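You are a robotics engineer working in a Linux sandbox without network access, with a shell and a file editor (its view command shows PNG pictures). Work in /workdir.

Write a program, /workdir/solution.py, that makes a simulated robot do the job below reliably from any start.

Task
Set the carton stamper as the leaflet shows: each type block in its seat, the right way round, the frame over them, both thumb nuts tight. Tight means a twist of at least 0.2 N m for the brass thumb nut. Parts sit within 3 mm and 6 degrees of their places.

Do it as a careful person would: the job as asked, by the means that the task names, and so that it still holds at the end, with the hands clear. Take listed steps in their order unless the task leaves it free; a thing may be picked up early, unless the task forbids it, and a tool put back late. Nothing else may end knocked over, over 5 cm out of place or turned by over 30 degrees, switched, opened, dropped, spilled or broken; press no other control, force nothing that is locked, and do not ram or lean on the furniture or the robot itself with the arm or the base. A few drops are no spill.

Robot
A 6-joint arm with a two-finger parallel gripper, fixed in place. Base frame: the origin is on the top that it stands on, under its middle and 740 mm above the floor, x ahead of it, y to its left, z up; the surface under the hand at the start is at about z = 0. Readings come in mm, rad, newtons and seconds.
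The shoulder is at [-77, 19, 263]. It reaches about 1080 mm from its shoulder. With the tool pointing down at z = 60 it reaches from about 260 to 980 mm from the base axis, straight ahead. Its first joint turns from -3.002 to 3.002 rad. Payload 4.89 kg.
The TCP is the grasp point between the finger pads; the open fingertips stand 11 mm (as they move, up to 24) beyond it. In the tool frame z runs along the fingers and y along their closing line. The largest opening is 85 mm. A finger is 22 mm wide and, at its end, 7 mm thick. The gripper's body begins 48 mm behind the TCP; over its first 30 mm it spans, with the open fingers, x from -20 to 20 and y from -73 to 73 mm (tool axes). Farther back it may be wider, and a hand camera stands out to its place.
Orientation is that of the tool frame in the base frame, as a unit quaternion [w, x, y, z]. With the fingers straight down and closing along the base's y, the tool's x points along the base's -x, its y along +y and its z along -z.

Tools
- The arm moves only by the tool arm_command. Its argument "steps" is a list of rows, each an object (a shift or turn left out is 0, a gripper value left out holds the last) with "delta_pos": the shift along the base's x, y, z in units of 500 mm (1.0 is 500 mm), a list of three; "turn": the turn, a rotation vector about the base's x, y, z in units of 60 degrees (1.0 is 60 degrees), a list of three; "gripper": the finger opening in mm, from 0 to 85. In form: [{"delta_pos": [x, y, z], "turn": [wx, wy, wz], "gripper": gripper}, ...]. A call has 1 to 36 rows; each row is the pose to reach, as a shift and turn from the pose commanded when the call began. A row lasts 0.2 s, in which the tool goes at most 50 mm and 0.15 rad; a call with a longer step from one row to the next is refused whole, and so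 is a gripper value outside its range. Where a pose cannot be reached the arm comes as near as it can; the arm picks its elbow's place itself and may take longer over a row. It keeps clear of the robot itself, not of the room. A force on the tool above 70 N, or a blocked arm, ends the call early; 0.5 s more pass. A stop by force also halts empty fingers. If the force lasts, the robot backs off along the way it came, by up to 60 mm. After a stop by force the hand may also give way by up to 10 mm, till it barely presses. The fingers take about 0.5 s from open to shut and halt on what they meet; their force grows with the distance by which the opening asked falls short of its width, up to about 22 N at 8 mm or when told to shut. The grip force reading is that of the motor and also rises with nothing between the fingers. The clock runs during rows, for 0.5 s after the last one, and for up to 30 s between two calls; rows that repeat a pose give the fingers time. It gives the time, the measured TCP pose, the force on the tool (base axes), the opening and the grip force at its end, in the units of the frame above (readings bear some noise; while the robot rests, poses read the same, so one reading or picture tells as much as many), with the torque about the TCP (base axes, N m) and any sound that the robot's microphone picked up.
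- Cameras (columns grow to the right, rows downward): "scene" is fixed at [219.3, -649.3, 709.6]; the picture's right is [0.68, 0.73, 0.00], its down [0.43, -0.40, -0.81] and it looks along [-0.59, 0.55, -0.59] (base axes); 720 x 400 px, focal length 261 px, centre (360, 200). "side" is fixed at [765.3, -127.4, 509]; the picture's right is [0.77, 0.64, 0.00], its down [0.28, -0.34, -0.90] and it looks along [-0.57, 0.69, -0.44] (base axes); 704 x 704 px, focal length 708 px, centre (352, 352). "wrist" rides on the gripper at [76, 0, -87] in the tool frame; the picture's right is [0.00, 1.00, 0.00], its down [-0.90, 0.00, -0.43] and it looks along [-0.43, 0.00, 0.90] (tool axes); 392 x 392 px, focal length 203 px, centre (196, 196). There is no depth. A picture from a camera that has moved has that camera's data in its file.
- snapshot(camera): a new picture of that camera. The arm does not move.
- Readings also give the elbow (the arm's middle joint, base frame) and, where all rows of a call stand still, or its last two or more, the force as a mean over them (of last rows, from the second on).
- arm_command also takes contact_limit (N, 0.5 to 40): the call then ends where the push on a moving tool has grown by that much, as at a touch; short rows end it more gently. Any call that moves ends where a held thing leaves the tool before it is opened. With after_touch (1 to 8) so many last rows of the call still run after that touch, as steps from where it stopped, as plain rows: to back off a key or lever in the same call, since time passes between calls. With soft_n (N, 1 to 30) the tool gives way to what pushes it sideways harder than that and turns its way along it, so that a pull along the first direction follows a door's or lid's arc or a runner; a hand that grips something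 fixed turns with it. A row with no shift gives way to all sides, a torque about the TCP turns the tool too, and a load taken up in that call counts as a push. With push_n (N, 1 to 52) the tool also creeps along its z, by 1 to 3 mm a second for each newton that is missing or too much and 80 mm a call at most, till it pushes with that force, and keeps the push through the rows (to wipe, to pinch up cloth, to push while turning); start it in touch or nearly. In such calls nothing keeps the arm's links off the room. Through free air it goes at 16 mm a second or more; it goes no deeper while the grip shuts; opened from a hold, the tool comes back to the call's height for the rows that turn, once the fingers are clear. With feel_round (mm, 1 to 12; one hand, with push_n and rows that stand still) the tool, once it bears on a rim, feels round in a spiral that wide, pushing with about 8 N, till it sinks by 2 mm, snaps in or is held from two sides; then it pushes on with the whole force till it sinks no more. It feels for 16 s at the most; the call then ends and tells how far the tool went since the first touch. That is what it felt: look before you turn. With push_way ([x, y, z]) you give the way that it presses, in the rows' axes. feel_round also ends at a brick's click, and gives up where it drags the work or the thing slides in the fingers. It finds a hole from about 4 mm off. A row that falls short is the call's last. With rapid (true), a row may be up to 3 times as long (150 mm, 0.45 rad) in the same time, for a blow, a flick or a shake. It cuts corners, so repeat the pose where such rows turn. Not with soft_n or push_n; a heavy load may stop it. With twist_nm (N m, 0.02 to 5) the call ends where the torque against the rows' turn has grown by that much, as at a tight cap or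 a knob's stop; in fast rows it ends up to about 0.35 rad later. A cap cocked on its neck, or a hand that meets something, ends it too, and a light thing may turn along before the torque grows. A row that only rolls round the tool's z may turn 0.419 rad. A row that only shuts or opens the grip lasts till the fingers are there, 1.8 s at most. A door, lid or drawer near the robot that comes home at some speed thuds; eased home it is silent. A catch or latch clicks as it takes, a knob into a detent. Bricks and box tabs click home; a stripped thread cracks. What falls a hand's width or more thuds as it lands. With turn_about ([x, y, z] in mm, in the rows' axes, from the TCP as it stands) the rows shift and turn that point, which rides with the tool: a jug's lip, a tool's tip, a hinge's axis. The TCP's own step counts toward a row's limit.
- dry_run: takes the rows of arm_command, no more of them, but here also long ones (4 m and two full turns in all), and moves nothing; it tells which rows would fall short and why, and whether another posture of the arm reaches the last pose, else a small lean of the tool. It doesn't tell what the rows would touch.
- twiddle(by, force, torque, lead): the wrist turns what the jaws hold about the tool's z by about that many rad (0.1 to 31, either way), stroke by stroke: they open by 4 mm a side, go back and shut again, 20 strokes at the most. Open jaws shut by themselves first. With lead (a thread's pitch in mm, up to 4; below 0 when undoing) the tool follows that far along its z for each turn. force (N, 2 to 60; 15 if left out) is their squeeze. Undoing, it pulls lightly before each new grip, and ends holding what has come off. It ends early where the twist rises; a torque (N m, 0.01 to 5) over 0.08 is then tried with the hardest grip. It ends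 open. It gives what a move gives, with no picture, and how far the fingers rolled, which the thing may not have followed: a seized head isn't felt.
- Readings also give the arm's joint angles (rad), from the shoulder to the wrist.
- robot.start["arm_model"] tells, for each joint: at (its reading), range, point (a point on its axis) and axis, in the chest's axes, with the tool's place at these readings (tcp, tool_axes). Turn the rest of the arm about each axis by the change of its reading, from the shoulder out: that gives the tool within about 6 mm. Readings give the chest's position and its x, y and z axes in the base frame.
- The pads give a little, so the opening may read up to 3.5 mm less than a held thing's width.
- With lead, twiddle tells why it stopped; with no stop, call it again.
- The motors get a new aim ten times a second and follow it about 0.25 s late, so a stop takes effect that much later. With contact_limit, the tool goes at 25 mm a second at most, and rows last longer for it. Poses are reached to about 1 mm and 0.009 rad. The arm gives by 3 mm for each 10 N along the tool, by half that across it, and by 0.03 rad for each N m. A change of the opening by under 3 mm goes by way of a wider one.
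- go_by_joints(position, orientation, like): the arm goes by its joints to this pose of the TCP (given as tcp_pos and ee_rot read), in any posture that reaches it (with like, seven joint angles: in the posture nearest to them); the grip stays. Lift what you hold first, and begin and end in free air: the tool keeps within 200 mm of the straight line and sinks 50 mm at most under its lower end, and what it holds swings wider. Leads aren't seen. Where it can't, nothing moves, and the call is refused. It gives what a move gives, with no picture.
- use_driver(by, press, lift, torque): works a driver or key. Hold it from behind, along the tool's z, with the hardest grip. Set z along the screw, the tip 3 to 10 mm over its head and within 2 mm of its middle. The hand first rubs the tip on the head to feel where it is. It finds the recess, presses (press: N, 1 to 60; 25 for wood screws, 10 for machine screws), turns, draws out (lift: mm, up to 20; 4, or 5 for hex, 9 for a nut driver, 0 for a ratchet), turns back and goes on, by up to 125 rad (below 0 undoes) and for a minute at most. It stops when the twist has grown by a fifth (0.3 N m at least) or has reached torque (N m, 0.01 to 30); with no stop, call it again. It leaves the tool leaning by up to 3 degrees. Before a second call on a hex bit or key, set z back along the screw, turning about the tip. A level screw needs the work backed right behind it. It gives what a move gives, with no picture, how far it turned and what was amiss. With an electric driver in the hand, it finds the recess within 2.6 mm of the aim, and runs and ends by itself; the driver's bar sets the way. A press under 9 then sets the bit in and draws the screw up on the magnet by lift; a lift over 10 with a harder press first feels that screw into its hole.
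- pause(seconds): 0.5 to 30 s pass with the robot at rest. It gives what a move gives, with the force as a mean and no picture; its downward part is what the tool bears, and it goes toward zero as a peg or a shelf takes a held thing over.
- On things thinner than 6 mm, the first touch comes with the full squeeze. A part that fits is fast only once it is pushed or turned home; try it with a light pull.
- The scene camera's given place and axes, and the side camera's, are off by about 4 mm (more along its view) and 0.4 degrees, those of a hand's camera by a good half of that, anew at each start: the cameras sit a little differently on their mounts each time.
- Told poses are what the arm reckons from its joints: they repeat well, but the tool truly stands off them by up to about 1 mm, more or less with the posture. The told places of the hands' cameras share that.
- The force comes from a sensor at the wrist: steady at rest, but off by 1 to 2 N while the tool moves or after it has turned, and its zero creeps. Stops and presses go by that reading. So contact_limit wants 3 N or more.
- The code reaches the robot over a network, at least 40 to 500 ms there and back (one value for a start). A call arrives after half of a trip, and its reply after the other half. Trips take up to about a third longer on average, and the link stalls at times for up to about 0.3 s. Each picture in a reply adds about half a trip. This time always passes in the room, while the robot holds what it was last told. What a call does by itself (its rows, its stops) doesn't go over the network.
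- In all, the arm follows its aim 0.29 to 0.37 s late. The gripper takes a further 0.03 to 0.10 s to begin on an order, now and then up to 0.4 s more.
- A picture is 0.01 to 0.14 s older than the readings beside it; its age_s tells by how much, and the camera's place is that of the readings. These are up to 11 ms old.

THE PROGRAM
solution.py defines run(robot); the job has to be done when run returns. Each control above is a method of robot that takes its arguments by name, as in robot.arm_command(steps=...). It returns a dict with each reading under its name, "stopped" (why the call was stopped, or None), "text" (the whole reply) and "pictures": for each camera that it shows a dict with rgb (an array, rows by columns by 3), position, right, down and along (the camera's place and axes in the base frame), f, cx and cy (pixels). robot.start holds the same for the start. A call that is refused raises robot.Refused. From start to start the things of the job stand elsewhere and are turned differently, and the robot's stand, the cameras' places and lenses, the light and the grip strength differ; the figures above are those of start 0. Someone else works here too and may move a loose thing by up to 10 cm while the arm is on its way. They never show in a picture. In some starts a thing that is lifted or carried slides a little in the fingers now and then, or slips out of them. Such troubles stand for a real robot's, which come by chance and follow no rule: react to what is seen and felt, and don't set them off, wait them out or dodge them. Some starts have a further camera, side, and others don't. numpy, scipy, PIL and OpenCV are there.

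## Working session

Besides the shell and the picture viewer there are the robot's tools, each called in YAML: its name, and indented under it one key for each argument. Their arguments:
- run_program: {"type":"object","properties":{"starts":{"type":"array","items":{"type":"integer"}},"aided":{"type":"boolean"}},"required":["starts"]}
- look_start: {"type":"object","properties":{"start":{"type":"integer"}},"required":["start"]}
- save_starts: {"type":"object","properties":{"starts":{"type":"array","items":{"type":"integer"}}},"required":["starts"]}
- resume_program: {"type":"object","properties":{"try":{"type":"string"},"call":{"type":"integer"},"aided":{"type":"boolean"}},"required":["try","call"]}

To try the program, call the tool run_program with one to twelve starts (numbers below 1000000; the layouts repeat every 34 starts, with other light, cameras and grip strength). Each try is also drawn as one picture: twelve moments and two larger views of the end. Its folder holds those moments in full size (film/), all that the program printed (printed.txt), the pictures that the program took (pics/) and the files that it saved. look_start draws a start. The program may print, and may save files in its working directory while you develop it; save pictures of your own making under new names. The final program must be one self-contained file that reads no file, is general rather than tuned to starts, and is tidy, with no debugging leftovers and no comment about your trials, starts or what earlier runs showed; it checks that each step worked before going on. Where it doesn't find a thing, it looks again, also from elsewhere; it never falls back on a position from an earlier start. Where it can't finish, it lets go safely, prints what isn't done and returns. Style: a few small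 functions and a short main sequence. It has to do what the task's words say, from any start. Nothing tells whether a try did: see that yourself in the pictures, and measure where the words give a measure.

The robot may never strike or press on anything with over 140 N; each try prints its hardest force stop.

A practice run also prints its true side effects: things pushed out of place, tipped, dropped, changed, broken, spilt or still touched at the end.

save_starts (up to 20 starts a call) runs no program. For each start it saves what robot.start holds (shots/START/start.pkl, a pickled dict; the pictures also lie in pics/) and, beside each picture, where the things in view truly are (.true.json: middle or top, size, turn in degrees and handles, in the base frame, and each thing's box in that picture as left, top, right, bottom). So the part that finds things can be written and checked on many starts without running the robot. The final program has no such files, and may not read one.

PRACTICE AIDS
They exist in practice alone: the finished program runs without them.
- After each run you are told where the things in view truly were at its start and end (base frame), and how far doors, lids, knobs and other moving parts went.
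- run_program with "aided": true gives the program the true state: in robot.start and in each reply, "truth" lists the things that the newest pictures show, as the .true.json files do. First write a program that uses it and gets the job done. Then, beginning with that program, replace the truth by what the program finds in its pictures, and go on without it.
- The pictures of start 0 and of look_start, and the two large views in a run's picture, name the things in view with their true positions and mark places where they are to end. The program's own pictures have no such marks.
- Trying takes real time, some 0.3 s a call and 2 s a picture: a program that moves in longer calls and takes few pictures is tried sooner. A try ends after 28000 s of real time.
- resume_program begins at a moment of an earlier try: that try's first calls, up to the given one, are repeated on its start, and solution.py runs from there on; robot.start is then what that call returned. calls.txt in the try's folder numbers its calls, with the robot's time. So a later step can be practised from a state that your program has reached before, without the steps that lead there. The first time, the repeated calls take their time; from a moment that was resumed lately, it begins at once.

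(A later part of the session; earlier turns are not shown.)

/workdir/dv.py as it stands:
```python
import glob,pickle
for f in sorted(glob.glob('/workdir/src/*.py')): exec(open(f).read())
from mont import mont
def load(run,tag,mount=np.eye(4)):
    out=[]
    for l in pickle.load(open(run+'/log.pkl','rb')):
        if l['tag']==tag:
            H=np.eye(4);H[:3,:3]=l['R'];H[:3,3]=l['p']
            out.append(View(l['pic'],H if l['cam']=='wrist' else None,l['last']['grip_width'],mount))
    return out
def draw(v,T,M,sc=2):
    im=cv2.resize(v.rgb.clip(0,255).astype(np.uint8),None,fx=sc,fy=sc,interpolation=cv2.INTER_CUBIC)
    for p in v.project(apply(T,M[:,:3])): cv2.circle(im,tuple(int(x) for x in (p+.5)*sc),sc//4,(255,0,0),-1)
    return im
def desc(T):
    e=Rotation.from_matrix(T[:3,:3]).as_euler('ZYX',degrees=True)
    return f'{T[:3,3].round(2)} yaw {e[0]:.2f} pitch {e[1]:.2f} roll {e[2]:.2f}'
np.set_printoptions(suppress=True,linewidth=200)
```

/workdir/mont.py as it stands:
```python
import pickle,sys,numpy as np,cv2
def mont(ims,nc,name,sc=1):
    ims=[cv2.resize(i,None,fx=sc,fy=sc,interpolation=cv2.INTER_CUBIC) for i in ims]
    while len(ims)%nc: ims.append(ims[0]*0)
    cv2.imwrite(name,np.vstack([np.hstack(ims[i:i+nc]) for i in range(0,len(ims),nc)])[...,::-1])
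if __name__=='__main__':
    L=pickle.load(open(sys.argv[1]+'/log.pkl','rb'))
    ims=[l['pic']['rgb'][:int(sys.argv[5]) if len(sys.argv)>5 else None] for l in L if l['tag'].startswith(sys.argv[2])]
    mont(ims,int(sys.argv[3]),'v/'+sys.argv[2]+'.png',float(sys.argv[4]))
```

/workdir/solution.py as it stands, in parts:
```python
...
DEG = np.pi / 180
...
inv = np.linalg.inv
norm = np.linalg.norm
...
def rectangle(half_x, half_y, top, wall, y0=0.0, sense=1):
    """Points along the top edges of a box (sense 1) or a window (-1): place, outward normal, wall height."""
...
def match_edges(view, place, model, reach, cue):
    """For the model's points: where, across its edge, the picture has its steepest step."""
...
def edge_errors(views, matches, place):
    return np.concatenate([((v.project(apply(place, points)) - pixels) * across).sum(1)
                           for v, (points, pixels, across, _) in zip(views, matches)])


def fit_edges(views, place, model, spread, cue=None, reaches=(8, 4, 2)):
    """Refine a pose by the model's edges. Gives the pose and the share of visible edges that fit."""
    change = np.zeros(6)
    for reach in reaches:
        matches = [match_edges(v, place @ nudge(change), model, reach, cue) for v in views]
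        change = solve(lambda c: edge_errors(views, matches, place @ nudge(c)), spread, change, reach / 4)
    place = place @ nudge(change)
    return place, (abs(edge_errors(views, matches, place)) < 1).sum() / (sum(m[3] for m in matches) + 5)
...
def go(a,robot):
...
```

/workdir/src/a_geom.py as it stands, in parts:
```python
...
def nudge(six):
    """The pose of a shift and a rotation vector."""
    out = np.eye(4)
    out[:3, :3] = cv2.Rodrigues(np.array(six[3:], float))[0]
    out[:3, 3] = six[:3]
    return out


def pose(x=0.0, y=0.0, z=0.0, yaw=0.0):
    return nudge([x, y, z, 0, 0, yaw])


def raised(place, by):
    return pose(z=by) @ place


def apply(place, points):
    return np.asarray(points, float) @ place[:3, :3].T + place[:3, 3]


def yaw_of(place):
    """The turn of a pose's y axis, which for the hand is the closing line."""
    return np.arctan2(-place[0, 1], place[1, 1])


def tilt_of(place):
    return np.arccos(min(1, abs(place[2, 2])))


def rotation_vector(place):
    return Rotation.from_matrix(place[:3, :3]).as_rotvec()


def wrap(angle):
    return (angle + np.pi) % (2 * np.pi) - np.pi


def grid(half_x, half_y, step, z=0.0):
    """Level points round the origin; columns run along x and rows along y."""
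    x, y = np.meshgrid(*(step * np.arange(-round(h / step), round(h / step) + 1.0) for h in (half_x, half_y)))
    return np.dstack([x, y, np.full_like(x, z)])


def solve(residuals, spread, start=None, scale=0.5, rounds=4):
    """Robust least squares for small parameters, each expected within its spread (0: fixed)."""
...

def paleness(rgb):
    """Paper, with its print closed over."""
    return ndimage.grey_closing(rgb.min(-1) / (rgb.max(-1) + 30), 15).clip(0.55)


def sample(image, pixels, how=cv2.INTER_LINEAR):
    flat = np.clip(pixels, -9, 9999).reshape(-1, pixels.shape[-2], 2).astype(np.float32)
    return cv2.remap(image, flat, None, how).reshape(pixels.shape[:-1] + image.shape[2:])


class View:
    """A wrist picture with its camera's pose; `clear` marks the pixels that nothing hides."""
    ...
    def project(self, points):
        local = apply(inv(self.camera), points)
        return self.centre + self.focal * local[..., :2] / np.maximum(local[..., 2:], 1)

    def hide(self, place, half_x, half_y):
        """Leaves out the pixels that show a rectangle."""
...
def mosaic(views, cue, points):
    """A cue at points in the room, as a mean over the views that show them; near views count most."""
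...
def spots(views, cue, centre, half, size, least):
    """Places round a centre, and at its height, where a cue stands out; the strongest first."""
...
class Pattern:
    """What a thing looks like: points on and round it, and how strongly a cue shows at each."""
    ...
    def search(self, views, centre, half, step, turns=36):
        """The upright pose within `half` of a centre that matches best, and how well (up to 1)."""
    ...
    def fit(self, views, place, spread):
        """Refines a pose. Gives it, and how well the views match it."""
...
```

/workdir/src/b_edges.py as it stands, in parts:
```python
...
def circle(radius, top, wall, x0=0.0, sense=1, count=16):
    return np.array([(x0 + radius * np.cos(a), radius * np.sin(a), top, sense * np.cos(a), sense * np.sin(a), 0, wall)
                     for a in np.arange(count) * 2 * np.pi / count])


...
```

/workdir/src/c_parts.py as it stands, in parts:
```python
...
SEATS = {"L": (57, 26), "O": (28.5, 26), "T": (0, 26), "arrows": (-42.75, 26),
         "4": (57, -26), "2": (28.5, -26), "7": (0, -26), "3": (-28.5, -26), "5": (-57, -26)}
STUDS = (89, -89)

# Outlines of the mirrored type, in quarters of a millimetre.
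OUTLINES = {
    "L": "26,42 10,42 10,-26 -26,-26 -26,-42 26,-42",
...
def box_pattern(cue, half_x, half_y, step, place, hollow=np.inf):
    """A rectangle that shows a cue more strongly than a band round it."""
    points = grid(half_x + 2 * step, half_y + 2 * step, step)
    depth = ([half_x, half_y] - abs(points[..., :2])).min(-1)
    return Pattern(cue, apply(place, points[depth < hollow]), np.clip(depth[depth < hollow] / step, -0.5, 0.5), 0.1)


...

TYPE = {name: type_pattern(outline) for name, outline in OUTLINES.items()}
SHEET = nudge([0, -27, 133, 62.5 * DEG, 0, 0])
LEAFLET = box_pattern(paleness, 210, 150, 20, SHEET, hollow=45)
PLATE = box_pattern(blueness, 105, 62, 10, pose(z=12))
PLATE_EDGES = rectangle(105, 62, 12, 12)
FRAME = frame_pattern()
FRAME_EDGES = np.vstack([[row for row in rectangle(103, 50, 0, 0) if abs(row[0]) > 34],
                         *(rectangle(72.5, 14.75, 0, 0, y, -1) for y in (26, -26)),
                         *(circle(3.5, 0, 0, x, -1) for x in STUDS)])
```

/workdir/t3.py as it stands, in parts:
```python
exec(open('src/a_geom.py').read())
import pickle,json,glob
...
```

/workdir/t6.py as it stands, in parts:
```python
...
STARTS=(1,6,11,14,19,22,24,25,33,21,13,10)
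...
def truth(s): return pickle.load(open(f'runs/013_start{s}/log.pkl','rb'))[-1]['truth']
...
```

View /workdir/v/a.png

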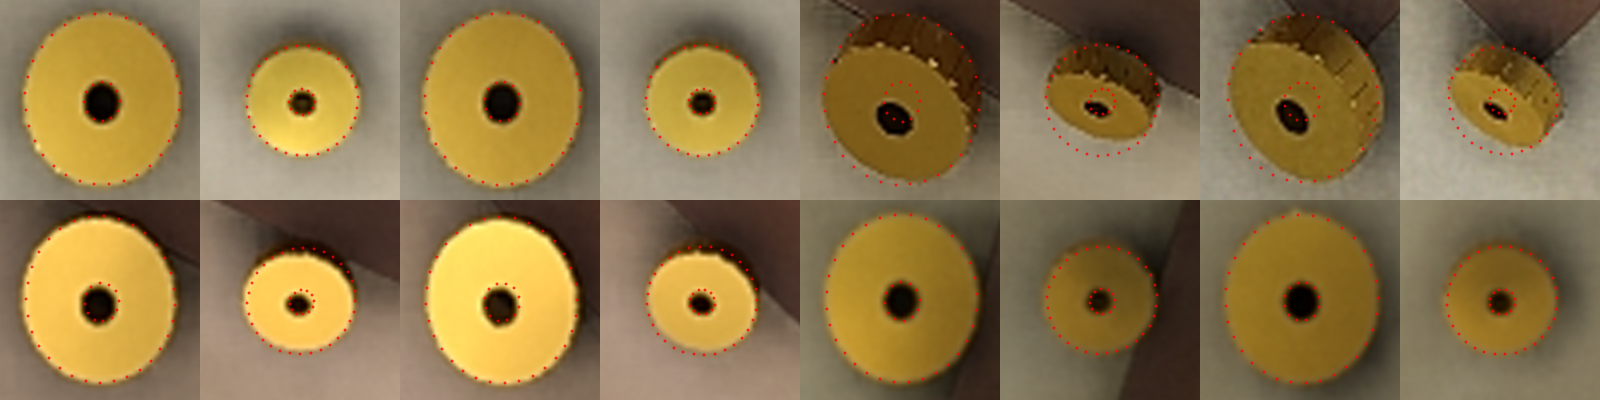

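```bash
cd /workdir && cat > t12.py <<'E'
exec(open('dv.py').read())
from t6 import STARTS,truth
MT=pickle.load(open('mounts.pkl','rb'))
def gold(rgb):
    e=rgb[...,1]-rgb[...,2]
    return (e-np.percentile(e,85)).clip(0)/100
def gold2(rgb):
    e=rgb[...,1]-rgb[...,2]
    return np.tanh((e-np.percentile(e,85)).clip(0)/70)
P=grid(17,17,.8); r=norm(P,axis=-1); val=np.clip(np.minimum(13-r,r-3)/1.5,-.5,.5)
NUT=Pattern(gold2,P[r<17],val[r<17],.03)
E=np.vstack([circle(13,0,9,count=32),circle(3.,0,0,sense=-1,count=12)])
ims=[]
for s in STARTS:
    for i,t in enumerate([t for t in truth(s) if 'nut' in t['name']]):
        V=load(f'runs/013_start{s}','brass thumb nut',MT[s][0])[2*i:2*i+2]
        c=np.array([*t['centre'][:2],16])
        T,sc=NUT.search(V[:1],c,30,1.0,1)
        T,sc2=NUT.fit(V,T,[3,3,5,0,0,0])
        T2,sh=max((NUT.fit(V,T@nudge([0,0,0,a,b,0]),[3,3,5,.4,.4,0]) for a,b in ((0,0),(.5,0),(-.5,0),(0,.5),(0,-.5))),key=lambda x:x[1])
        T2,sh=NUT.fit(V,T2,[3,3,5,.4,.4,0])
        print(s,round(sc,2),round(sc2,2),round(sh,2),t['centre'],t['tilt'],(apply(T2,[0,0,-6.5])-t['centre']).round(1),round(tilt_of(T2)/DEG),round(np.arctan2(T2[1,2],T2[0,2])/DEG))
        if t['tilt'] or s in (33,1):
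          for v in V:
            u=(v.project(T2[:3,3])*4).astype(int); im=draw(v,T2,E,4); ims.append(cv2.getRectSubPix(im,(200,200),tuple(map(float,u))))
mont(ims,8,'v/a.png')
E
python3 t12.py
```

```text
1 0.96 0.98 0.98 [389.0, 207.0, 7.0] 0 [ 2.1 -0.4  0.5] 7 179
1 0.97 0.98 0.98 [400.0, 311.0, 7.0] 0 [ 1.2 -0.1  0.8] 6 -144
6 0.78 0.72 0.96 [302.0, 159.0, 10.0] 42 [-0.3  0.2  1.2] 41 -1
6 0.94 0.98 0.99 [292.0, 298.0, 15.0] 0 [ 0.1 -0.1  1.2] 3 -132
11 0.97 0.98 0.98 [393.0, 266.0, 7.0] 0 [ 0.1 -0.1  0.6] 6 -174
11 0.81 0.78 0.82 [302.0, 315.0, 10.0] 45 [-1.  -0.7 -0.5] 23 7
14 0.97 0.98 0.98 [338.0, 223.0, 7.0] 0 [0.2 0.8 0.9] 6 -163
14 0.97 0.98 0.98 [304.0, 339.0, 7.0] 0 [0.6 0.  1.2] 6 -131
19 0.93 0.98 0.99 [252.0, 179.0, 15.0] 0 [0.8 0.6 0.8] 5 -143
19 0.97 0.98 0.98 [404.0, 345.0, 7.0] 0 [0.8 0.1 0.8] 7 -164
22 0.97 0.97 0.98 [306.0, 137.0, 8.0] 13 [0.8 0.1 0.7] 8 -7
22 0.98 0.97 0.98 [304.0, 285.0, 8.0] 15 [0.8 0.4 0.8] 10 -10
24 0.94 0.97 0.97 [274.0, 98.0, 15.0] 0 [0.4 0.4 1.7] 3 151
24 0.94 0.98 0.98 [266.0, 265.0, 15.0] 0 [0.4 0.6 1.2] 6 -127
25 0.93 0.98 0.97 [244.0, 132.0, 15.0] 0 [ 0.7 -0.6  1.3] 9 155
25 0.97 0.97 0.97 [348.0, 362.0, 7.0] 0 [0.8 0.7 0.5] 8 -109
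33 0.96 0.95 0.95 [22.0, 257.0, 7.0] 0 [-0.1  0.3  0.4] 4 -53
33 0.97 0.96 0.96 [89.0, 362.0, 7.0] 0 [0.1 0.3 0.9] 3 -99
21 0.93 0.98 0.98 [246.0, 177.0, 15.0] 0 [ 1.  -0.4  1.5] 5 -165
21 0.97 0.98 0.98 [400.0, 294.0, 7.0] 0 [ 0.9 -0.3  0.1] 4 -143
13 0.98 0.98 0.98 [402.0, 222.0, 7.0] 0 [ 1.4 -0.   0.9] 7 -155
13 0.93 0.97 0.98 [248.0, 227.0, 15.0] 0 [1.1 0.2 1.6] 6 -142
10 0.96 0.97 0.98 [345.0, 248.0, 7.0] 0 [ 0.  -0.1  1.3] 7 -134
10 0.94 0.97 0.98 [289.0, 308.0, 15.0] 0 [0.  0.1 0.8] 6 -127
```

View /workdir/v/a.png

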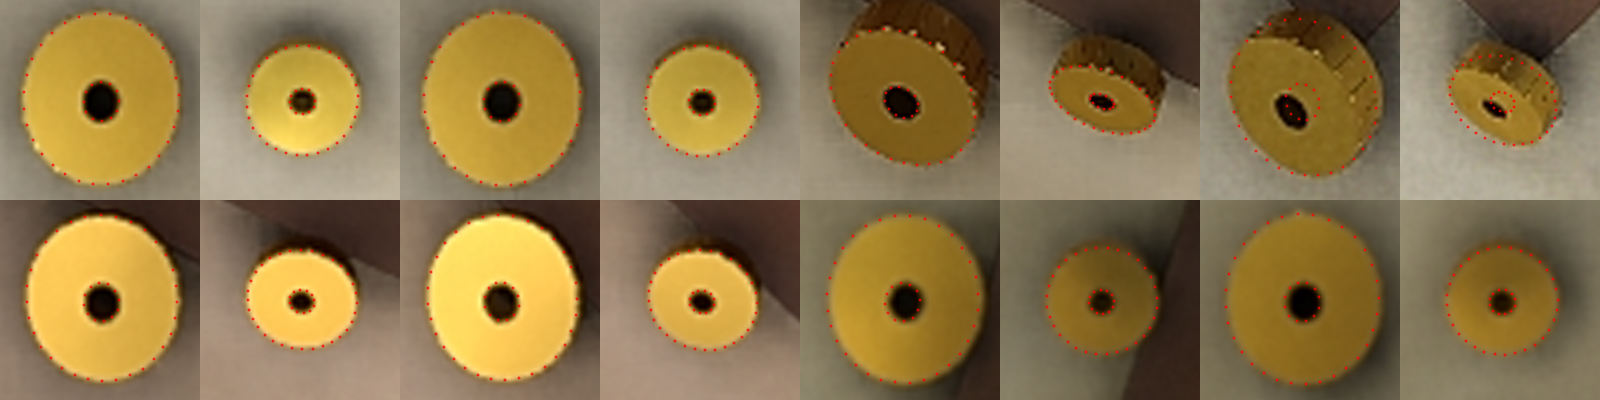

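```bash
cd /workdir && python3 - <<'E'
s=open('src/a_geom.py').read()
a=s.index('def paleness'); b=s.index('def sample')
s=s[:a]+'''def brass(rgb):
    excess = rgb[..., 1] - rgb[..., 2]
    return np.tanh((excess - np.percentile(excess, 85)).clip(0) / 70)


def printed_paper(rgb):
    pale = ndimage.gaussian_filter(rgb.min(-1) / (rgb.max(-1) + 30), 0.7).clip(0.58)
    paper = ndimage.grey_closing(pale, 13)
    return 3 * (paper + ndimage.grey_closing(paper - pale, 41))


'''+s[b:]
open('src/a_geom.py','w').write(s)
s=open('src/c_parts.py').read()
s=s.replace('box_pattern(paleness, 210, 150, 20, SHEET, hollow=45)','box_pattern(printed_paper, 210, 150, 20, SHEET, hollow=65)')
s=s.replace('''

TYPE = {''','''

def nut_pattern():
    """The top of a thumb nut; its origin is the mouth of the hole."""
    points = grid(17, 17, 0.8)
    points = points[norm(points, axis=-1) < 17]
    radius = norm(points, axis=-1)
    return Pattern(brass, points, np.clip(np.minimum(13 - radius, radius - 3), -0.75, 0.75), 0.03)


TYPE = {''')
s=s.replace('FRAME = frame','NUT = nut_pattern()\nFRAME = frame')
s=s.replace('PLATE_EDGES = rectangle(105, 62, 12, 12)\n','PLATE_EDGES = rectangle(105, 62, 12, 12)\nOFF_STEEL = np.array([1, 0, -0.6])\n')
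s=s.replace('STUDS = (89, -89)\n','STUDS = (89, -89)\nSEATED_FACE, SEATED_FRAME, STARTED_NUT, SEATED_NUT = 43, 26, 44.5, 39\nBLOCK_HEIGHT, NUT_HEIGHT = 31, 13\n')
open('src/c_parts.py','w').write(s)
E
cat > src/m_arm.py <<'E'
# ---------------------------------------------------------------- the arm

# Balls (tool x, y, z and radius) that enclose the hand, its camera and the wrist.
HAND = np.array([(0, 0, 0, 38), (0, 45, -55, 35), (0, -45, -55, 35), (72, 0, -95, 35), (-55, 0, -95, 35),
                 (0, 0, -160, 55), (0, 0, -240, 65)])


class Unfinished(Exception):
    """The job cannot be carried on."""


def downward(x, y, z, yaw, lean=0.0):
    """A hand pose with the fingers down, leaning about their closing line."""
    return pose(x, y, z, yaw) @ nudge([0, 0, 0, 0, np.pi + lean, 0])


def bearing(point):
    return np.arctan2(point[1], point[0])


def stances(point, yaws):
    """Hand poses at a point: upright first, then with the wrist leaning ever more away from the base."""
    return [downward(*point, yaw, lean * DEG * np.sign(np.cos(yaw - bearing(point))))
            for lean in (0, 11, 20, 28, 36) for yaw in yaws]


class Arm:
    def __init__(self, robot):
        self.robot, self.leaflet, self.load = robot, None, np.zeros((0, 4))
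        self.note(robot.start)
        self.aim = self.hand

    def note(self, reply):
        self.hand = pose(*reply["tcp_pos"])
        self.hand[:3, :3] = Rotation.from_quat(np.roll(reply["ee_rot"], -1)).as_matrix()
        self.opening, self.wrist, self.twist = reply["grip_width"], reply["joint angles"][-1], reply["ft_torque"][2]
        return reply

    def wrist_angle(self, hand):
        """The last joint's angle at a hand pose."""
        def swing(place):
            centre = apply(place, [0, 0, -242]) - [60, 0, 0]
            return bearing(centre) - np.arcsin(min(1, 134 / norm(centre[:2]))) - yaw_of(place)
        return wrap(self.wrist + swing(hand) - swing(self.hand))

    def between(self, start, goal):
        """The straight way between two poses, turning as the wrist allows: its function and its turn."""
        turn = wrap(yaw_of(goal) - yaw_of(start))
        turn += 2 * np.pi * round((self.wrist_angle(start) - self.wrist_angle(goal) - turn) / (2 * np.pi))
        tilt = rotation_vector(pose(yaw=-turn) @ goal @ inv(start))

        def at(t):
            place = pose(yaw=turn * t) @ nudge([0, 0, 0, *tilt * t]) @ start
            place[:3, 3] = start[:3, 3] + t * (goal[:3, 3] - start[:3, 3])
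            return place
        return at, np.hypot(turn, norm(tilt))

    def clear(self, hand):
        """Whether the hand and its load keep off the leaflet and its stand."""
        if self.leaflet is None:
            return True
        balls = np.vstack([HAND, self.load])
        x, y, z = apply(inv(self.leaflet) @ hand, balls[:, :3]).T
        front = apply(inv(self.leaflet @ SHEET) @ hand, balls[:, :3])[:, 2]
        gap = np.hypot((abs(x) - 210).clip(0), np.max([front, y - 96, z - 267], axis=0).clip(0))
        return (gap > balls[:, 3] + 5).all()

    def rows(self, poses):
        return [{"delta_pos": ((p[:3, 3] - self.aim[:3, 3]) / 500).tolist(),
                 "turn": (rotation_vector(p @ inv(self.aim)) / (60 * DEG)).tolist()} for p in poses]

    def can_reach(self, *goals):
        if not all(abs(self.wrist_angle(goal)) < 2.9 and self.clear(goal) for goal in goals):
            return False
        way = [self.between(*leg)[0](t / 3) for leg in zip((self.aim, *goals), goals) for t in (1, 2, 3)]
        return "would fall short" not in self.robot.dry_run(steps=self.rows(way))

    def send(self, poses, grips=(), **options):
        """One call with a row for each pose. Tells whether it ran to its end."""
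        rows = self.rows(poses)
        for row, opening in zip(rows, grips):
            row["gripper"] = float(opening)
        reply = self.note(self.robot.arm_command(steps=rows, **options))
        arrived = not reply["stopped"] and "out of reach" not in reply["text"]
        self.aim = poses[-1] if arrived and "push_n" not in options else self.hand
        return arrived

    def move(self, goal, step=48.0, **options):
        """Goes straight to a pose, starting and ending gently."""
        at, turn = self.between(self.aim, goal)
        count = 1.5 * max(norm(goal[:3, 3] - self.aim[:3, 3]), 335 * turn) / step
        legs = int(count // 33) + 1
        ease = np.linspace(0, 1, int(count / legs) + 2)[1:]
        ease = ease ** 2 * (3 - 2 * ease)
        return count < 0.002 or all(self.send([at((leg + t) / legs) for t in ease], **options) for leg in range(legs))

    def travel(self, goal, step=48.0):
        """Goes up, across and down to a pose in free air; over the leaflet if that is in the way."""
        for least in (0, 350):
            height = max(self.aim[2, 3], goal[2, 3], least)
            start, end = (raised(place, height - place[2, 3]) for place in (self.aim, goal))
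            if all(map(self.clear, map(self.between(start, end)[0], np.linspace(0, 1, 25)))):
                break
        return all(self.move(place, step) for place in (start, end, goal))

    def touch(self, goal, force=4):
        """Creeps towards a pose and stops at a touch. Gives the height left to go."""
        self.move(goal, 7, contact_limit=force)
        return self.hand[2, 3] - goal[2, 3]

    def lift(self, by, step=30.0):
        return self.move(raised(self.aim, by), step)

    def grip(self, opening):
        self.send([self.aim], [opening])
        return self.opening


E
cat > src/n_bench.py <<'E'
# ---------------------------------------------------------------- finding things

def best_type(view, spot):
    """The type block that a view shows near a spot: its name, its face's pose and the match."""
    fits = [(name, *face.fit([view], face.search([view], spot, 14, 1.0, 24)[0], [2, 2, 0, 0, 0, 0.1]))
            for name, face in TYPE.items()]
    return max(fits, key=lambda fit: fit[2])


def calibrate(views, plate):
    """The plate's pose and the camera's error on its mount, from views of the plate's outline."""
    def errors(change):
        for view in views:
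            view.camera = view.told @ nudge(change[6:])
        return edge_errors(views, matches, plate @ nudge(change[:6]))
    best = np.zeros(12)
    for reach in (10, 6, 4, 2, 2):
        matches = [match_edges(view, plate @ nudge(best[:6]), PLATE_EDGES, reach, OFF_STEEL) for view in views]
        best = solve(errors, [9, 9, 0, 0, 0, 0.1, 3, 3, 4, 0.01, 0.01, 0.01], best, reach / 4)
        fitting = (abs(errors(best)) < 1).sum()
    return plate @ nudge(best[:6]), nudge(best[6:]), fitting / (sum(match[3] for match in matches) + 5)


class Bench:
    """What is known of the things on the bench, and the ways of looking for them."""

    def __init__(self, robot):
        self.arm, self.mount, self.plate = Arm(robot), np.eye(4), None
        self.overview, self.faces, self.surveyed = [], {}, 0

    def look(self, hand=None):
        arm = self.arm
        if hand is not None:
            arm.travel(hand)
        view = View(arm.robot.snapshot(camera="wrist")["pictures"]["wrist"], arm.hand, arm.opening, self.mount)
        if arm.leaflet is not None:
            view.hide(arm.leaflet @ SHEET, 212, 150)
        return view

    def look_at(self, point, *offsets):
        """Views of a point, with the hand at these offsets (tool axes) from it; none if it is out of reach."""
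        for stance in stances(point, bearing(point) + DEG * np.array([0, 60, -60, 120, -120])):
            hands = [stance @ pose(*offset) for offset in offsets]
            if self.arm.can_reach(*hands):
                return [self.look(hand) for hand in hands]
        return []

    def look_round(self, turns, out, height, lean=0.0):
        """Views outwards from a ring over the plate."""
        centre = self.plate[:3, 3]
        hands = [pose(*centre, bearing(centre) + turn * DEG) @ downward(out, 0, height, 0, lean) for turn in turns]
        return [self.look(hand) for hand in hands if self.arm.can_reach(hand)]

    def surveys(self):
        """The overview at hand, then new ones from other places."""
        if self.overview:
            yield self.overview
        for _ in range(2):
            shift, out, height = ((0, 170, 340), (25, 230, 360), (-25, 120, 350))[self.surveyed % 3]
            self.surveyed += 1
            self.arm.grip(85)
            self.overview = self.look_round(shift + np.array([-150, -90, -30, 30, 100]), out, height)
            yield self.overview

    def find_plate(self):
        """Looks for the plate from high up, in one direction after another."""
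        arm = self.arm
        here = arm.aim[:3, 3] * [1, 1, 0]
        here *= min(1, 500 / norm(here))
        for height, yaw in [(h, yaw_of(arm.aim) + turn * DEG) for h in (420, 540) for turn in range(0, 360, 60)]:
            hand = downward(*here[:2], height, yaw)
            if arm.can_reach(hand):
                place, match = PLATE.search([self.look(hand)], here, 600, 10, 24)
                views = self.look_at(place[:3, 3], (0, 0, -340)) if match > 0.45 else []
                if views:
                    place = PLATE.search(views, place[:3, 3], 120, 5, 60)[0]
                    place, share = fit_edges(views, place, PLATE_EDGES, [9, 9, 0, 0, 0, 0.1], OFF_STEEL)
                    front, back = (mosaic(views, yellowness, apply(place, grid(35, 1, 1, 12) + [0, y, 0])).mean()
                                   for y in (-58.5, 58.5))
                    if share > 0.5 and abs(front - back) > 0.25:
                        self.plate = place @ pose(yaw=np.pi * (back > front))
                        return
        raise Unfinished("the stamp plate was not found")

    def find_leaflet(self):
        views = []
        for turns in ((-140, -50, 40, 130), (-95, -5, 85)):
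            views += self.look_round(turns, 60, 420, -22 * DEG)
            place, match = LEAFLET.search(views, self.plate[:3, 3], 600, 15, 48)
            if match > 0.4:
                self.arm.leaflet = LEAFLET.search(views, place[:3, 3], 30, 4, 180)[0]
                return
        raise Unfinished("the leaflet, which the hand must keep clear of, was not found")

    def get_bearings(self):
        """Finds the plate and the leaflet, and measures how the camera sits on the hand."""
        self.arm.lift(max(0, 420 - self.arm.aim[2, 3]))
        for _ in range(3):
            self.find_plate()
            self.find_leaflet()
            views = self.look_round((110, -10, -130), 40, 130) + self.look_round((-70, 50), 95, 150)
            plate, mount, share = calibrate(views, self.plate)
            if share > 0.75 and len(views) > 2:
                self.plate, self.mount = plate, mount
                return
        raise Unfinished("the camera could not be checked against the plate")

    def track_plate(self, *views):
        """Brings the plate's pose up to date. Tells whether the views show it where it was expected."""
        place, share = fit_edges(views, self.plate, PLATE_EDGES, [5, 5, 0, 0, 0, 0.05], OFF_STEEL)
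        if share > 0.55:
            self.plate = place
        return share > 0.55

    def find_block(self, name):
        """Roughly where a block's face is. Reads the red spots of the overview till it turns up."""
        for overview in self.surveys():
            places = spots(overview, bright_red, self.plate[:3, 3] + [0, 0, 34], 550, 20, 0.04)
            for place in places[:16]:
                if name not in self.faces and all(norm(place - face[:3, 3]) > 20 for face in self.faces.values()):
                    for view in self.look_at(place, (-50, 0, -135)):
                        for spot in spots([view], bright_red, place, 90, 20, 0.06)[:12]:
                            read, face, match = best_type(view, spot)
                            if match > 0.82:
                                self.faces[read] = face
            if name in self.faces:
                return self.faces[name]
            self.faces.clear()
        raise Unfinished(f"type block {name} was not found")

    def measure_block(self, name, face, yaw):
        """A block's face from two close views, or None if it is no longer there."""
        views = [self.look(downward(*face[:3, 3], yaw) @ pose(*offset)) for offset in ((-70, 0, -70), (0, 0, -50))]
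        read, face, _ = best_type(views[0], face[:3, 3])
        face, match = TYPE[read].fit(views, face, [2, 2, 4, 0, 0, 0.1])
        self.faces.pop(name, None)
        if match > 0.85:
            self.faces[read] = face
        return self.faces.get(name)

    def measure_frame(self, near):
        """The frame's pose if it lies near a point, else None."""
        views = self.look_at(near, (-40, 45, -140), (-40, -45, -140))
        if not views:
            return None
        place = FRAME.search(views, near, 30, 2.5, 120)[0]
        place, share = fit_edges(views, place, FRAME_EDGES, [4, 4, 6, 0.05, 0.05, 0.05])
        return place if share > 0.45 else None

    def find_frame(self):
        for overview in self.surveys():
            place = self.measure_frame(FRAME.search(overview, self.plate[:3, 3] + [0, 0, 22], 450, 7)[0][:3, 3])
            if place is not None:
                return place
        raise Unfinished("the clamping frame was not found")

    def measure_nut(self, near):
        """The pose of a nut's top if one lies near a point, else None."""
        views = self.look_at(near, (-95, 70, -85), (-95, -70, -85), (0, 0, -75))
        if not views:
            return None
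        head = NUT.fit(views, NUT.search(views, near, 20, 1.0, 1)[0], [3, 3, 6, 0, 0, 0])[0] @ pose(z=-4)
        tilts = [(0, 0)] + [(0.6 * np.cos(a), 0.6 * np.sin(a)) for a in np.arange(6) * 60 * DEG]
        top, match = max((NUT.fit(views, head @ nudge([0, 0, 0, *tilt, 0]) @ pose(z=4), [3, 3, 5, 0.4, 0.4, 0])
                          for tilt in tilts), key=lambda fit: fit[1])
        return top if match > 0.8 else None

    def find_nut(self, taken):
        """A nut other than those on the studs that are taken."""
        for overview in self.surveys():
            for spot in spots(overview, yellowness, self.plate[:3, 3] + [0, 0, 17], 550, 20, 0.25)[:8]:
                x, y, _ = apply(inv(self.plate), spot)
                on_strip = abs(x) < 48 and abs(y + 58) < 10
                if not on_strip and all(np.hypot(x - stud, y) > 30 for stud in taken):
                    top = self.measure_nut(spot)
                    if top is not None:
                        return top
        raise Unfinished("a thumb nut was not found")

    def free_spots(self):
        """Points of bare table with room for the fingers, the nearest to the plate first."""
        points = self.plate[:3, 3] + grid(330, 330, 3)
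        away = norm(points - self.plate[:3, 3], axis=-1)
        colour = mosaic(self.overview, blueness, points)
        table = np.median(colour[(away > 125) & (away < 160)])
        bare = (abs(colour - table) < 0.13) & (mosaic(self.overview, bright_red, points + [0, 0, 32]) < 0.08)
        room = 3 * ndimage.distance_transform_edt(ndimage.median_filter(bare, 3))
        points, cost = points[::8, ::8], (away + 20 * (55 - room).clip(0))[::8, ::8]
        return points[cost < 600][np.argsort(cost[cost < 600])]


E
cat > src/p_job.py <<'E'
# ---------------------------------------------------------------- the job

TRIES = 8


def take(arm, grasp, opening, widths):
    """Lowers the open fingers round a part and shuts them. Backs off unless they hold a width in this range."""
    arm.grip(opening)
    if arm.travel(grasp @ pose(z=-45)) and arm.touch(grasp) < 3 and widths[0] < arm.grip(0) < widths[1]:
        return True
    let_go(arm, opening)
    return False


def let_go(arm, opening):
    arm.grip(opening)
    arm.lift(20, 8)
    arm.lift(40)


def insert(arm, goal, slack):
    """Lowers a held part into its place, feeling round for it if it stops too high."""
    if arm.touch(raised(goal, -1.5)) > 1.5 + slack:
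        arm.send([arm.aim] * 2, push_n=6, feel_round=4)


def parking(bench, part, hold, height, turn=0.0):
    """The hand pose that sets a held part down on bare table, turned by so much."""
    for spot in bench.free_spots():
        hand = pose(*spot[:2], height, yaw_of(part) + turn) @ hold
        if bench.arm.can_reach(hand, downward(*spot[:2], 25, bearing(spot))):
            return hand
    raise Unfinished("there is no room to set a part down")


def apart(one, other):
    """The distance and the angle between two poses."""
    return norm(one[:3, 3] - other[:3, 3]), norm(rotation_vector(inv(one) @ other))


def nearest_half_turn(place, like):
    return min(place, place @ pose(yaw=np.pi), key=lambda p: apart(p, like)[1])


def set_block(bench, name):
    arm = bench.arm
    seats = [pose(*SEATS[name], SEATED_FACE, turn) for turn in ((0, np.pi) if name == "O" else (0,))]
    for _ in range(TRIES):
        rough = bench.find_block(name)
        holds = [downward(0, 0, 8, turn) for turn in (0, np.pi)]
        holds.sort(key=lambda h: norm(apply(rough @ h, [76, 0, 0]) - bench.plate[:3, 3]))
        holds = [hold for hold in holds if arm.can_reach(rough @ hold)]
        if not holds:
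            raise Unfinished(f"type block {name} is out of reach")
        hold, seat = next(((h, s) for h in holds for s in seats if arm.can_reach(bench.plate @ s @ h)), (holds[0], None))
        arm.grip(38)
        face = bench.measure_block(name, rough, yaw_of(rough @ hold))
        if face is None:
            continue
        face = nearest_half_turn(face, rough) if name == "O" else face
        if apart(face, rough)[1] > 0.2 or not take(arm, face @ hold, 38, (24, 30)):
            continue
        del bench.faces[name]
        ref = TYPE[name].fit([bench.look()], face, [2, 2, 2, 0, 0.1, 0.05])[0]
        ref = inv(arm.hand) @ ref
        hold = inv(face) @ arm.hand
        hold = downward(hold[0, 3], 0, hold[2, 3], np.pi * round(yaw_of(hold) / np.pi))
        arm.lift(100 - arm.aim[2, 3])
        if seat is None:
            hand = parking(bench, face, hold, BLOCK_HEIGHT, np.sign(arm.wrist) * 60 * DEG)
            arm.travel(raised(hand, 60))
            arm.touch(raised(hand, -3))
            let_go(arm, 36)
            bench.faces[name] = hand @ inv(hold)
            dbg('parked', name)
            continue
        while not bench.track_plate(bench.look(raised(bench.plate @ seat @ hold, 75) @ pose(-45))):
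            bench.find_plate()
        view = bench.look(raised(bench.plate @ seat @ hold, 45))
        now, match = TYPE[name].fit([view], TYPE[name].search([view], (arm.hand @ ref)[:3, 3], 8, 1.0, 72)[0], [2, 2, 2, 0, 0.1, 0.05])
        now = nearest_half_turn(now, arm.hand @ ref)
        slide = inv(arm.hand @ ref) @ now
        if arm.opening < 20:
            dbg('dropped', name)
            continue
        if norm(slide[:3, 3]) > 1.5: dbg('slide', name, desc(slide), match)
        insert(arm, bench.plate @ seat @ hold, 2.5)
        log('seated at', name, desc(inv(bench.plate @ seat) @ arm.hand @ inv(hold)), 'slide', desc(slide))
        let_go(arm, 35)
        face = bench.measure_block(name, bench.plate @ seat, yaw_of(arm.aim))
        if face is not None:
            distance, angle = min((apart(face, bench.plate @ s) for s in seats), key=lambda a: a[1])
            log('check', name, desc(inv(bench.plate @ seat) @ face))
            if distance < 2.7 and angle < 5 * DEG:
                return
        dbg('not seated', name)
    raise Unfinished(f"type block {name} would not go into its seat")


def set_frame(bench):
    arm = bench.arm
    frame = None
    for _ in range(TRIES):
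        frame = bench.find_frame() if frame is None else frame
        seats = [pose(z=SEATED_FRAME, yaw=turn) for turn in (0, np.pi)]
        yaws = yaw_of(frame) + np.array([0, np.pi])
        grasps = [hand @ pose(z=-24.3) for pair in zip(*(stances(apply(frame, [0, y, 0]), yaws) for y in (52, -52)))
                  for hand in pair]
        grasp, seat = next(((g, s) for g in grasps if arm.can_reach(raised(g, 65), g) for s in seats
                            if arm.can_reach(bench.plate @ s @ inv(frame) @ g)), (None, None))
        if grasp is None:
            raise Unfinished("the frame is out of reach")
        log('frame', desc(frame), 'grasp', desc(grasp))
        while not bench.track_plate(bench.look(downward(*bench.plate[:2, 3], 150, yaw_of(bench.plate @ seat @ inv(frame) @ grasp)) @ pose(-45))):
            bench.find_plate()
        arm.grip(16)
        arm.travel(raised(grasp, 45))
        left = arm.touch(raised(grasp, -1.5), 3)
        arm.lift(0.7)
        log('frame touch', left)
        if not 2 < arm.grip(0) < 6:
            dbg('frame not gripped', arm.opening)
            let_go(arm, 16)
            frame = None
            continue
        held = inv(arm.hand) @ frame
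        tab = pose(0, 52 * np.sign(inv(held)[1, 3]), 7)
        model = FRAME_EDGES - [*tab[:3, 3], 0, 0, 0, 0]
        arm.load = np.insert(apply(held, grid(100, 50, 50).reshape(-1, 3)), 3, 10, axis=1)
        arm.lift(65, 15)
        arm.travel(raised(bench.plate @ seat @ inv(held), 55), 20)
        for height in (35, 24):
            place, share = fit_edges([bench.look()], arm.hand @ held @ tab, model, [3, 0.5, 3, 0.02, 0.1, 0.01], None, (16, 8, 4, 2))
            log('frame in hand', desc(inv(arm.hand @ held @ tab) @ place), share)
            held = inv(arm.hand) @ place @ inv(tab)
            arm.move(raised(bench.plate @ seat @ inv(held), height), 10)
        left = arm.touch(bench.plate @ seat @ inv(held))
        log('frame left', left)
        let_go(arm, 8)
        arm.load = arm.load[:0]
        frame = bench.measure_frame((bench.plate @ seat)[:3, 3])
        if frame is not None:
            distance, angle = apart(nearest_half_turn(frame, bench.plate), bench.plate @ seats[0])
            log('frame check', desc(inv(bench.plate @ seat) @ frame))
            if distance < 2.5 and angle < 2 * DEG:
                return
        dbg('frame not seated', left)
    raise Unfinished("the frame would not go over the blocks")


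def start_nut(bench, stud, taken):
    arm = bench.arm
    top = None
    for _ in range(TRIES):
        top = bench.find_nut(taken) if top is None else top
        tilted = tilt_of(top) > 8 * DEG
        centre = apply(top, [0, 0, -4.5])
        yaws = bearing(top[:3, 2]) + np.array([0, np.pi]) if tilted else bearing(centre) + DEG * np.array([0, 45, -45, 90, -90])
        grasp = next((h for h in (raised(s, 11 * np.sin(tilt_of(s))) @ pose(z=-20.5) for s in stances(centre, yaws)) if arm.can_reach(h @ pose(z=-45), h)), None)
        if grasp is None:
            raise Unfinished("a thumb nut is out of reach")
        log('nut', desc(top), 'grasp', desc(grasp))
        top = None
        if not take(arm, grasp, 38, (21, 28)):
            dbg('nut not taken')
            continue
        level = pose(*centre + [0, 0, 4.5], yaw_of(grasp))
        hold = inv(level) @ grasp
        bench.look()
        arm.lift(100 - arm.aim[2, 3])
        if tilted or tilt_of(grasp) > DEG:
            hand = parking(bench, pose(yaw=bearing(bench.plate[:3, 3])), hold, NUT_HEIGHT)
            arm.travel(raised(hand, 50))
            arm.touch(raised(hand, -3), 3)
            let_go(arm, 38)
            top = bench.measure_nut((hand @ inv(hold))[:3, 3])
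            dbg('parked nut')
            continue
        seat = min((pose(stud, 0, STARTED_NUT, turn) for turn in (0, np.pi)), key=lambda s: abs(arm.wrist_angle(bench.plate @ s @ hold)))
        view = bench.look(raised(bench.plate @ seat @ hold, 25))
        now, match = NUT.fit([view], arm.hand @ inv(hold), [3, 3, 0, 0, 0, 0])
        log('nut in hand', desc(hold @ inv(arm.hand) @ now), match, arm.opening)
        if arm.opening < 20:
            dbg('dropped nut')
            continue
        insert(arm, bench.plate @ seat @ hold, 2)
        off = (inv(bench.plate @ seat) @ arm.hand @ inv(hold))[:3, 3]
        log('nut on stud', off)
        if norm(off) < 4:
            return
        dbg('nut not on stud', off)
        let_go(arm, 31)
    raise Unfinished("a thumb nut would not go onto its stud")


def tighten(arm):
    """Runs the held nut down in short strokes, which keep the fingers off the blocks. Tells whether it is tight."""
    centre, swing = arm.aim, 20 * DEG
    for stroke in range(90):
        back, forth = (raised(centre, -min(stroke / 9, 6)) @ pose(yaw=turn) for turn in (-swing, swing))
        way = arm.between(arm.aim, back)[0]
        arm.send([arm.aim, *map(way, np.linspace(0.2, 1, 5))], [31])
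        idle = arm.twist
        arm.grip(0)
        free = arm.send([*map(arm.between(back, forth)[0], np.linspace(0, 1, 9)[1:])], twist_nm=0.3)
        log('stroke', stroke, free, round(arm.twist - idle, 3), arm.opening, arm.last['contact_force'])
        if not free and abs(arm.twist - idle) > 0.26 and stroke > 35:
            return True
    return False


def set_nut(bench, stud):
    start_nut(bench, stud, STUDS[:STUDS.index(stud)])
    tight = tighten(bench.arm)
    let_go(bench.arm, 31)
    top = bench.measure_nut(apply(bench.plate, [stud, 0, SEATED_NUT]))
    dbg('nut', tight, top is not None and desc(inv(bench.plate) @ top))


def run(robot):
    bench = Bench(robot)
    steps = [(f"type block {name}", set_block, name) for name in SEATS] + [("the frame", set_frame)]
    steps += [(f"the {which} thumb nut", set_nut, stud) for which, stud in zip(("first", "second"), STUDS)]
    try:
        bench.get_bearings()
        while steps:
            _, step, *arguments = steps[0]
            step(bench, *arguments)
            steps.pop(0)
    except (Unfinished, robot.Refused) as trouble:
        print(f"Stopped, as {trouble}. Not done: {', '.join(step[0] for step in steps)}.")
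E
cat > debug.py <<'E'


import pickle, sys, traceback
np.set_printoptions(suppress=True,linewidth=200,precision=2)
LOG=[];TXT=[];NOW=[0,0]
def desc(T):
    e=Rotation.from_matrix(T[:3,:3]).as_euler('ZYX',degrees=True)
    return f'{T[:3,3].round(1)} y{e[0]:.1f} p{e[1]:.1f} r{e[2]:.1f}'
def log(*a):
    TXT.append(f'{NOW[0]:.0f}s v{len(LOG)} '+' '.join(f'{x:.2f}' if isinstance(x,(float,np.floating)) else str(x) for x in a))
def dbg(*a):
    log('!!',*a)
_note=Arm.note
def note(self,reply):
    self.last=reply; NOW[0]=reply['time_s']
    t=reply.get('text','')
    if reply.get('stopped') and not any(k in reply['stopped'] for k in ('contact','twist','touch')): log('STOP',reply['stopped'])
    for k in reply:
        if 'sound' in k or 'heard' in k or 'felt' in k or 'feel' in k: log(k,reply[k])
    if 'out of reach' in t: dbg('out of reach',reply['tcp_pos'])
    return _note(self,reply)
Arm.note=note
class Spy:
    def __init__(s,r): s.r=r
    def __getattr__(s,k): return getattr(s.r,k)
    def snapshot(s,**k):
        rep=s.r.snapshot(**k); f=sys._getframe(1); b=f.f_locals['self']; names=[]
        while f: names.append(f.f_code.co_name); f=f.f_back
        tag=[n for n in names if not n.startswith(('look','<'))][0]
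        LOG.append(dict(tag=tag,cam='wrist',pic=rep['pictures']['wrist'],p=b.arm.hand[:3,3].copy(),R=b.arm.hand[:3,:3].copy(),truth=rep.get('truth'),mount=b.mount,plate=b.plate,leaflet=b.arm.leaflet,t=NOW[0],last=dict(grip_width=b.arm.opening)))
        return rep
_run=run
def run(robot):
    try: _run(Spy(robot))
    except Exception: print(traceback.format_exc()[-600:])
    finally:
        pickle.dump(LOG,open('log.pkl','wb')); open('log.txt','w').write('\n'.join(TXT)+'\n')
E
cat > mk.sh <<'E'
cd /workdir; cat src/*.py debug.py $1 > solution.py; python3 -m py_compile solution.py
E
sh mk.sh; df -h . | tail -1
```

```text
/dev/vda        252G  2.1G   80G   3% /
```

run_program:
  starts: [1]
  aided: true

```text
start 1: the program ran to its end; ended at 1207 s after 839 calls; force stops 0; side effects: none; picture: runs/014_start1/film.png
truly, at the start (base frame, mm): steel stamp plate middle [205.0, 448.0, 19.0], turned -15.0 degrees; arrows block middle [-50.0, 728.0, 16.0], turned -21.0 degrees; letter t block middle [254.0, 664.0, 21.0], turned 90.0 degrees; letter o block middle [188.0, 616.0, 21.0], turned 90.0 degrees; letter l block middle [188.0, 760.0, 21.0], turned 90.0 degrees; figure five block middle [254.0, 616.0, 21.0], turned 90.0 degrees; figure three block middle [188.0, 712.0, 21.0], turned 90.0 degrees; figure seven block middle [254.0, 760.0, 21.0], turned 90.0 degrees; figure two block middle [122.0, 616.0, 21.0], turned 90.0 degrees; figure four block middle [254.0, 712.0, 21.0], turned 90.0 degrees; silver clamping frame middle [159.0, 213.0, 27.0], turned 90.0 degrees; brass thumb nut middle [389.0, 207.0, 7.0], turned -49.0 degrees; brass thumb nut middle [400.0, 311.0, 7.0], turned 134.0 degrees
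truly, at the end (base frame, mm): steel stamp plate middle [205.0, 447.0, 19.0], turned -15.0 degrees; arrows block middle [169.0, 483.0, 28.0], turned -14.0 degrees; letter t block middle [212.0, 473.0, 28.0], turned -14.0 degrees; letter o block middle [239.0, 465.0, 28.0], turned -14.0 degrees; letter l block middle [267.0, 458.0, 28.0], turned -15.0 degrees; figure five block middle [142.0, 437.0, 28.0], turned -15.0 degrees; figure three block middle [170.0, 430.0, 28.0], turned -15.0 degrees; figure seven block middle [198.0, 423.0, 28.0], turned -15.0 degrees; figure two block middle [226.0, 416.0, 28.0], turned -14.0 degrees; figure four block middle [254.0, 408.0, 28.0], turned -14.0 degrees; silver clamping frame middle [205.0, 447.0, 30.0], turned -14.0 degrees; brass thumb nut middle [291.0, 425.0, 32.0], turned -111.0 degrees; brass thumb nut middle [118.0, 470.0, 32.0], turned 54.0 degrees; figure one block middle [188.0, 664.0, 21.0], turned 90.0 degrees; carton stamper leaflet middle [-93.0, 368.0, 133.0], turned 102.0 degrees; wooden type tray middle [188.0, 688.0, 6.0], turned 90.0 degrees
```

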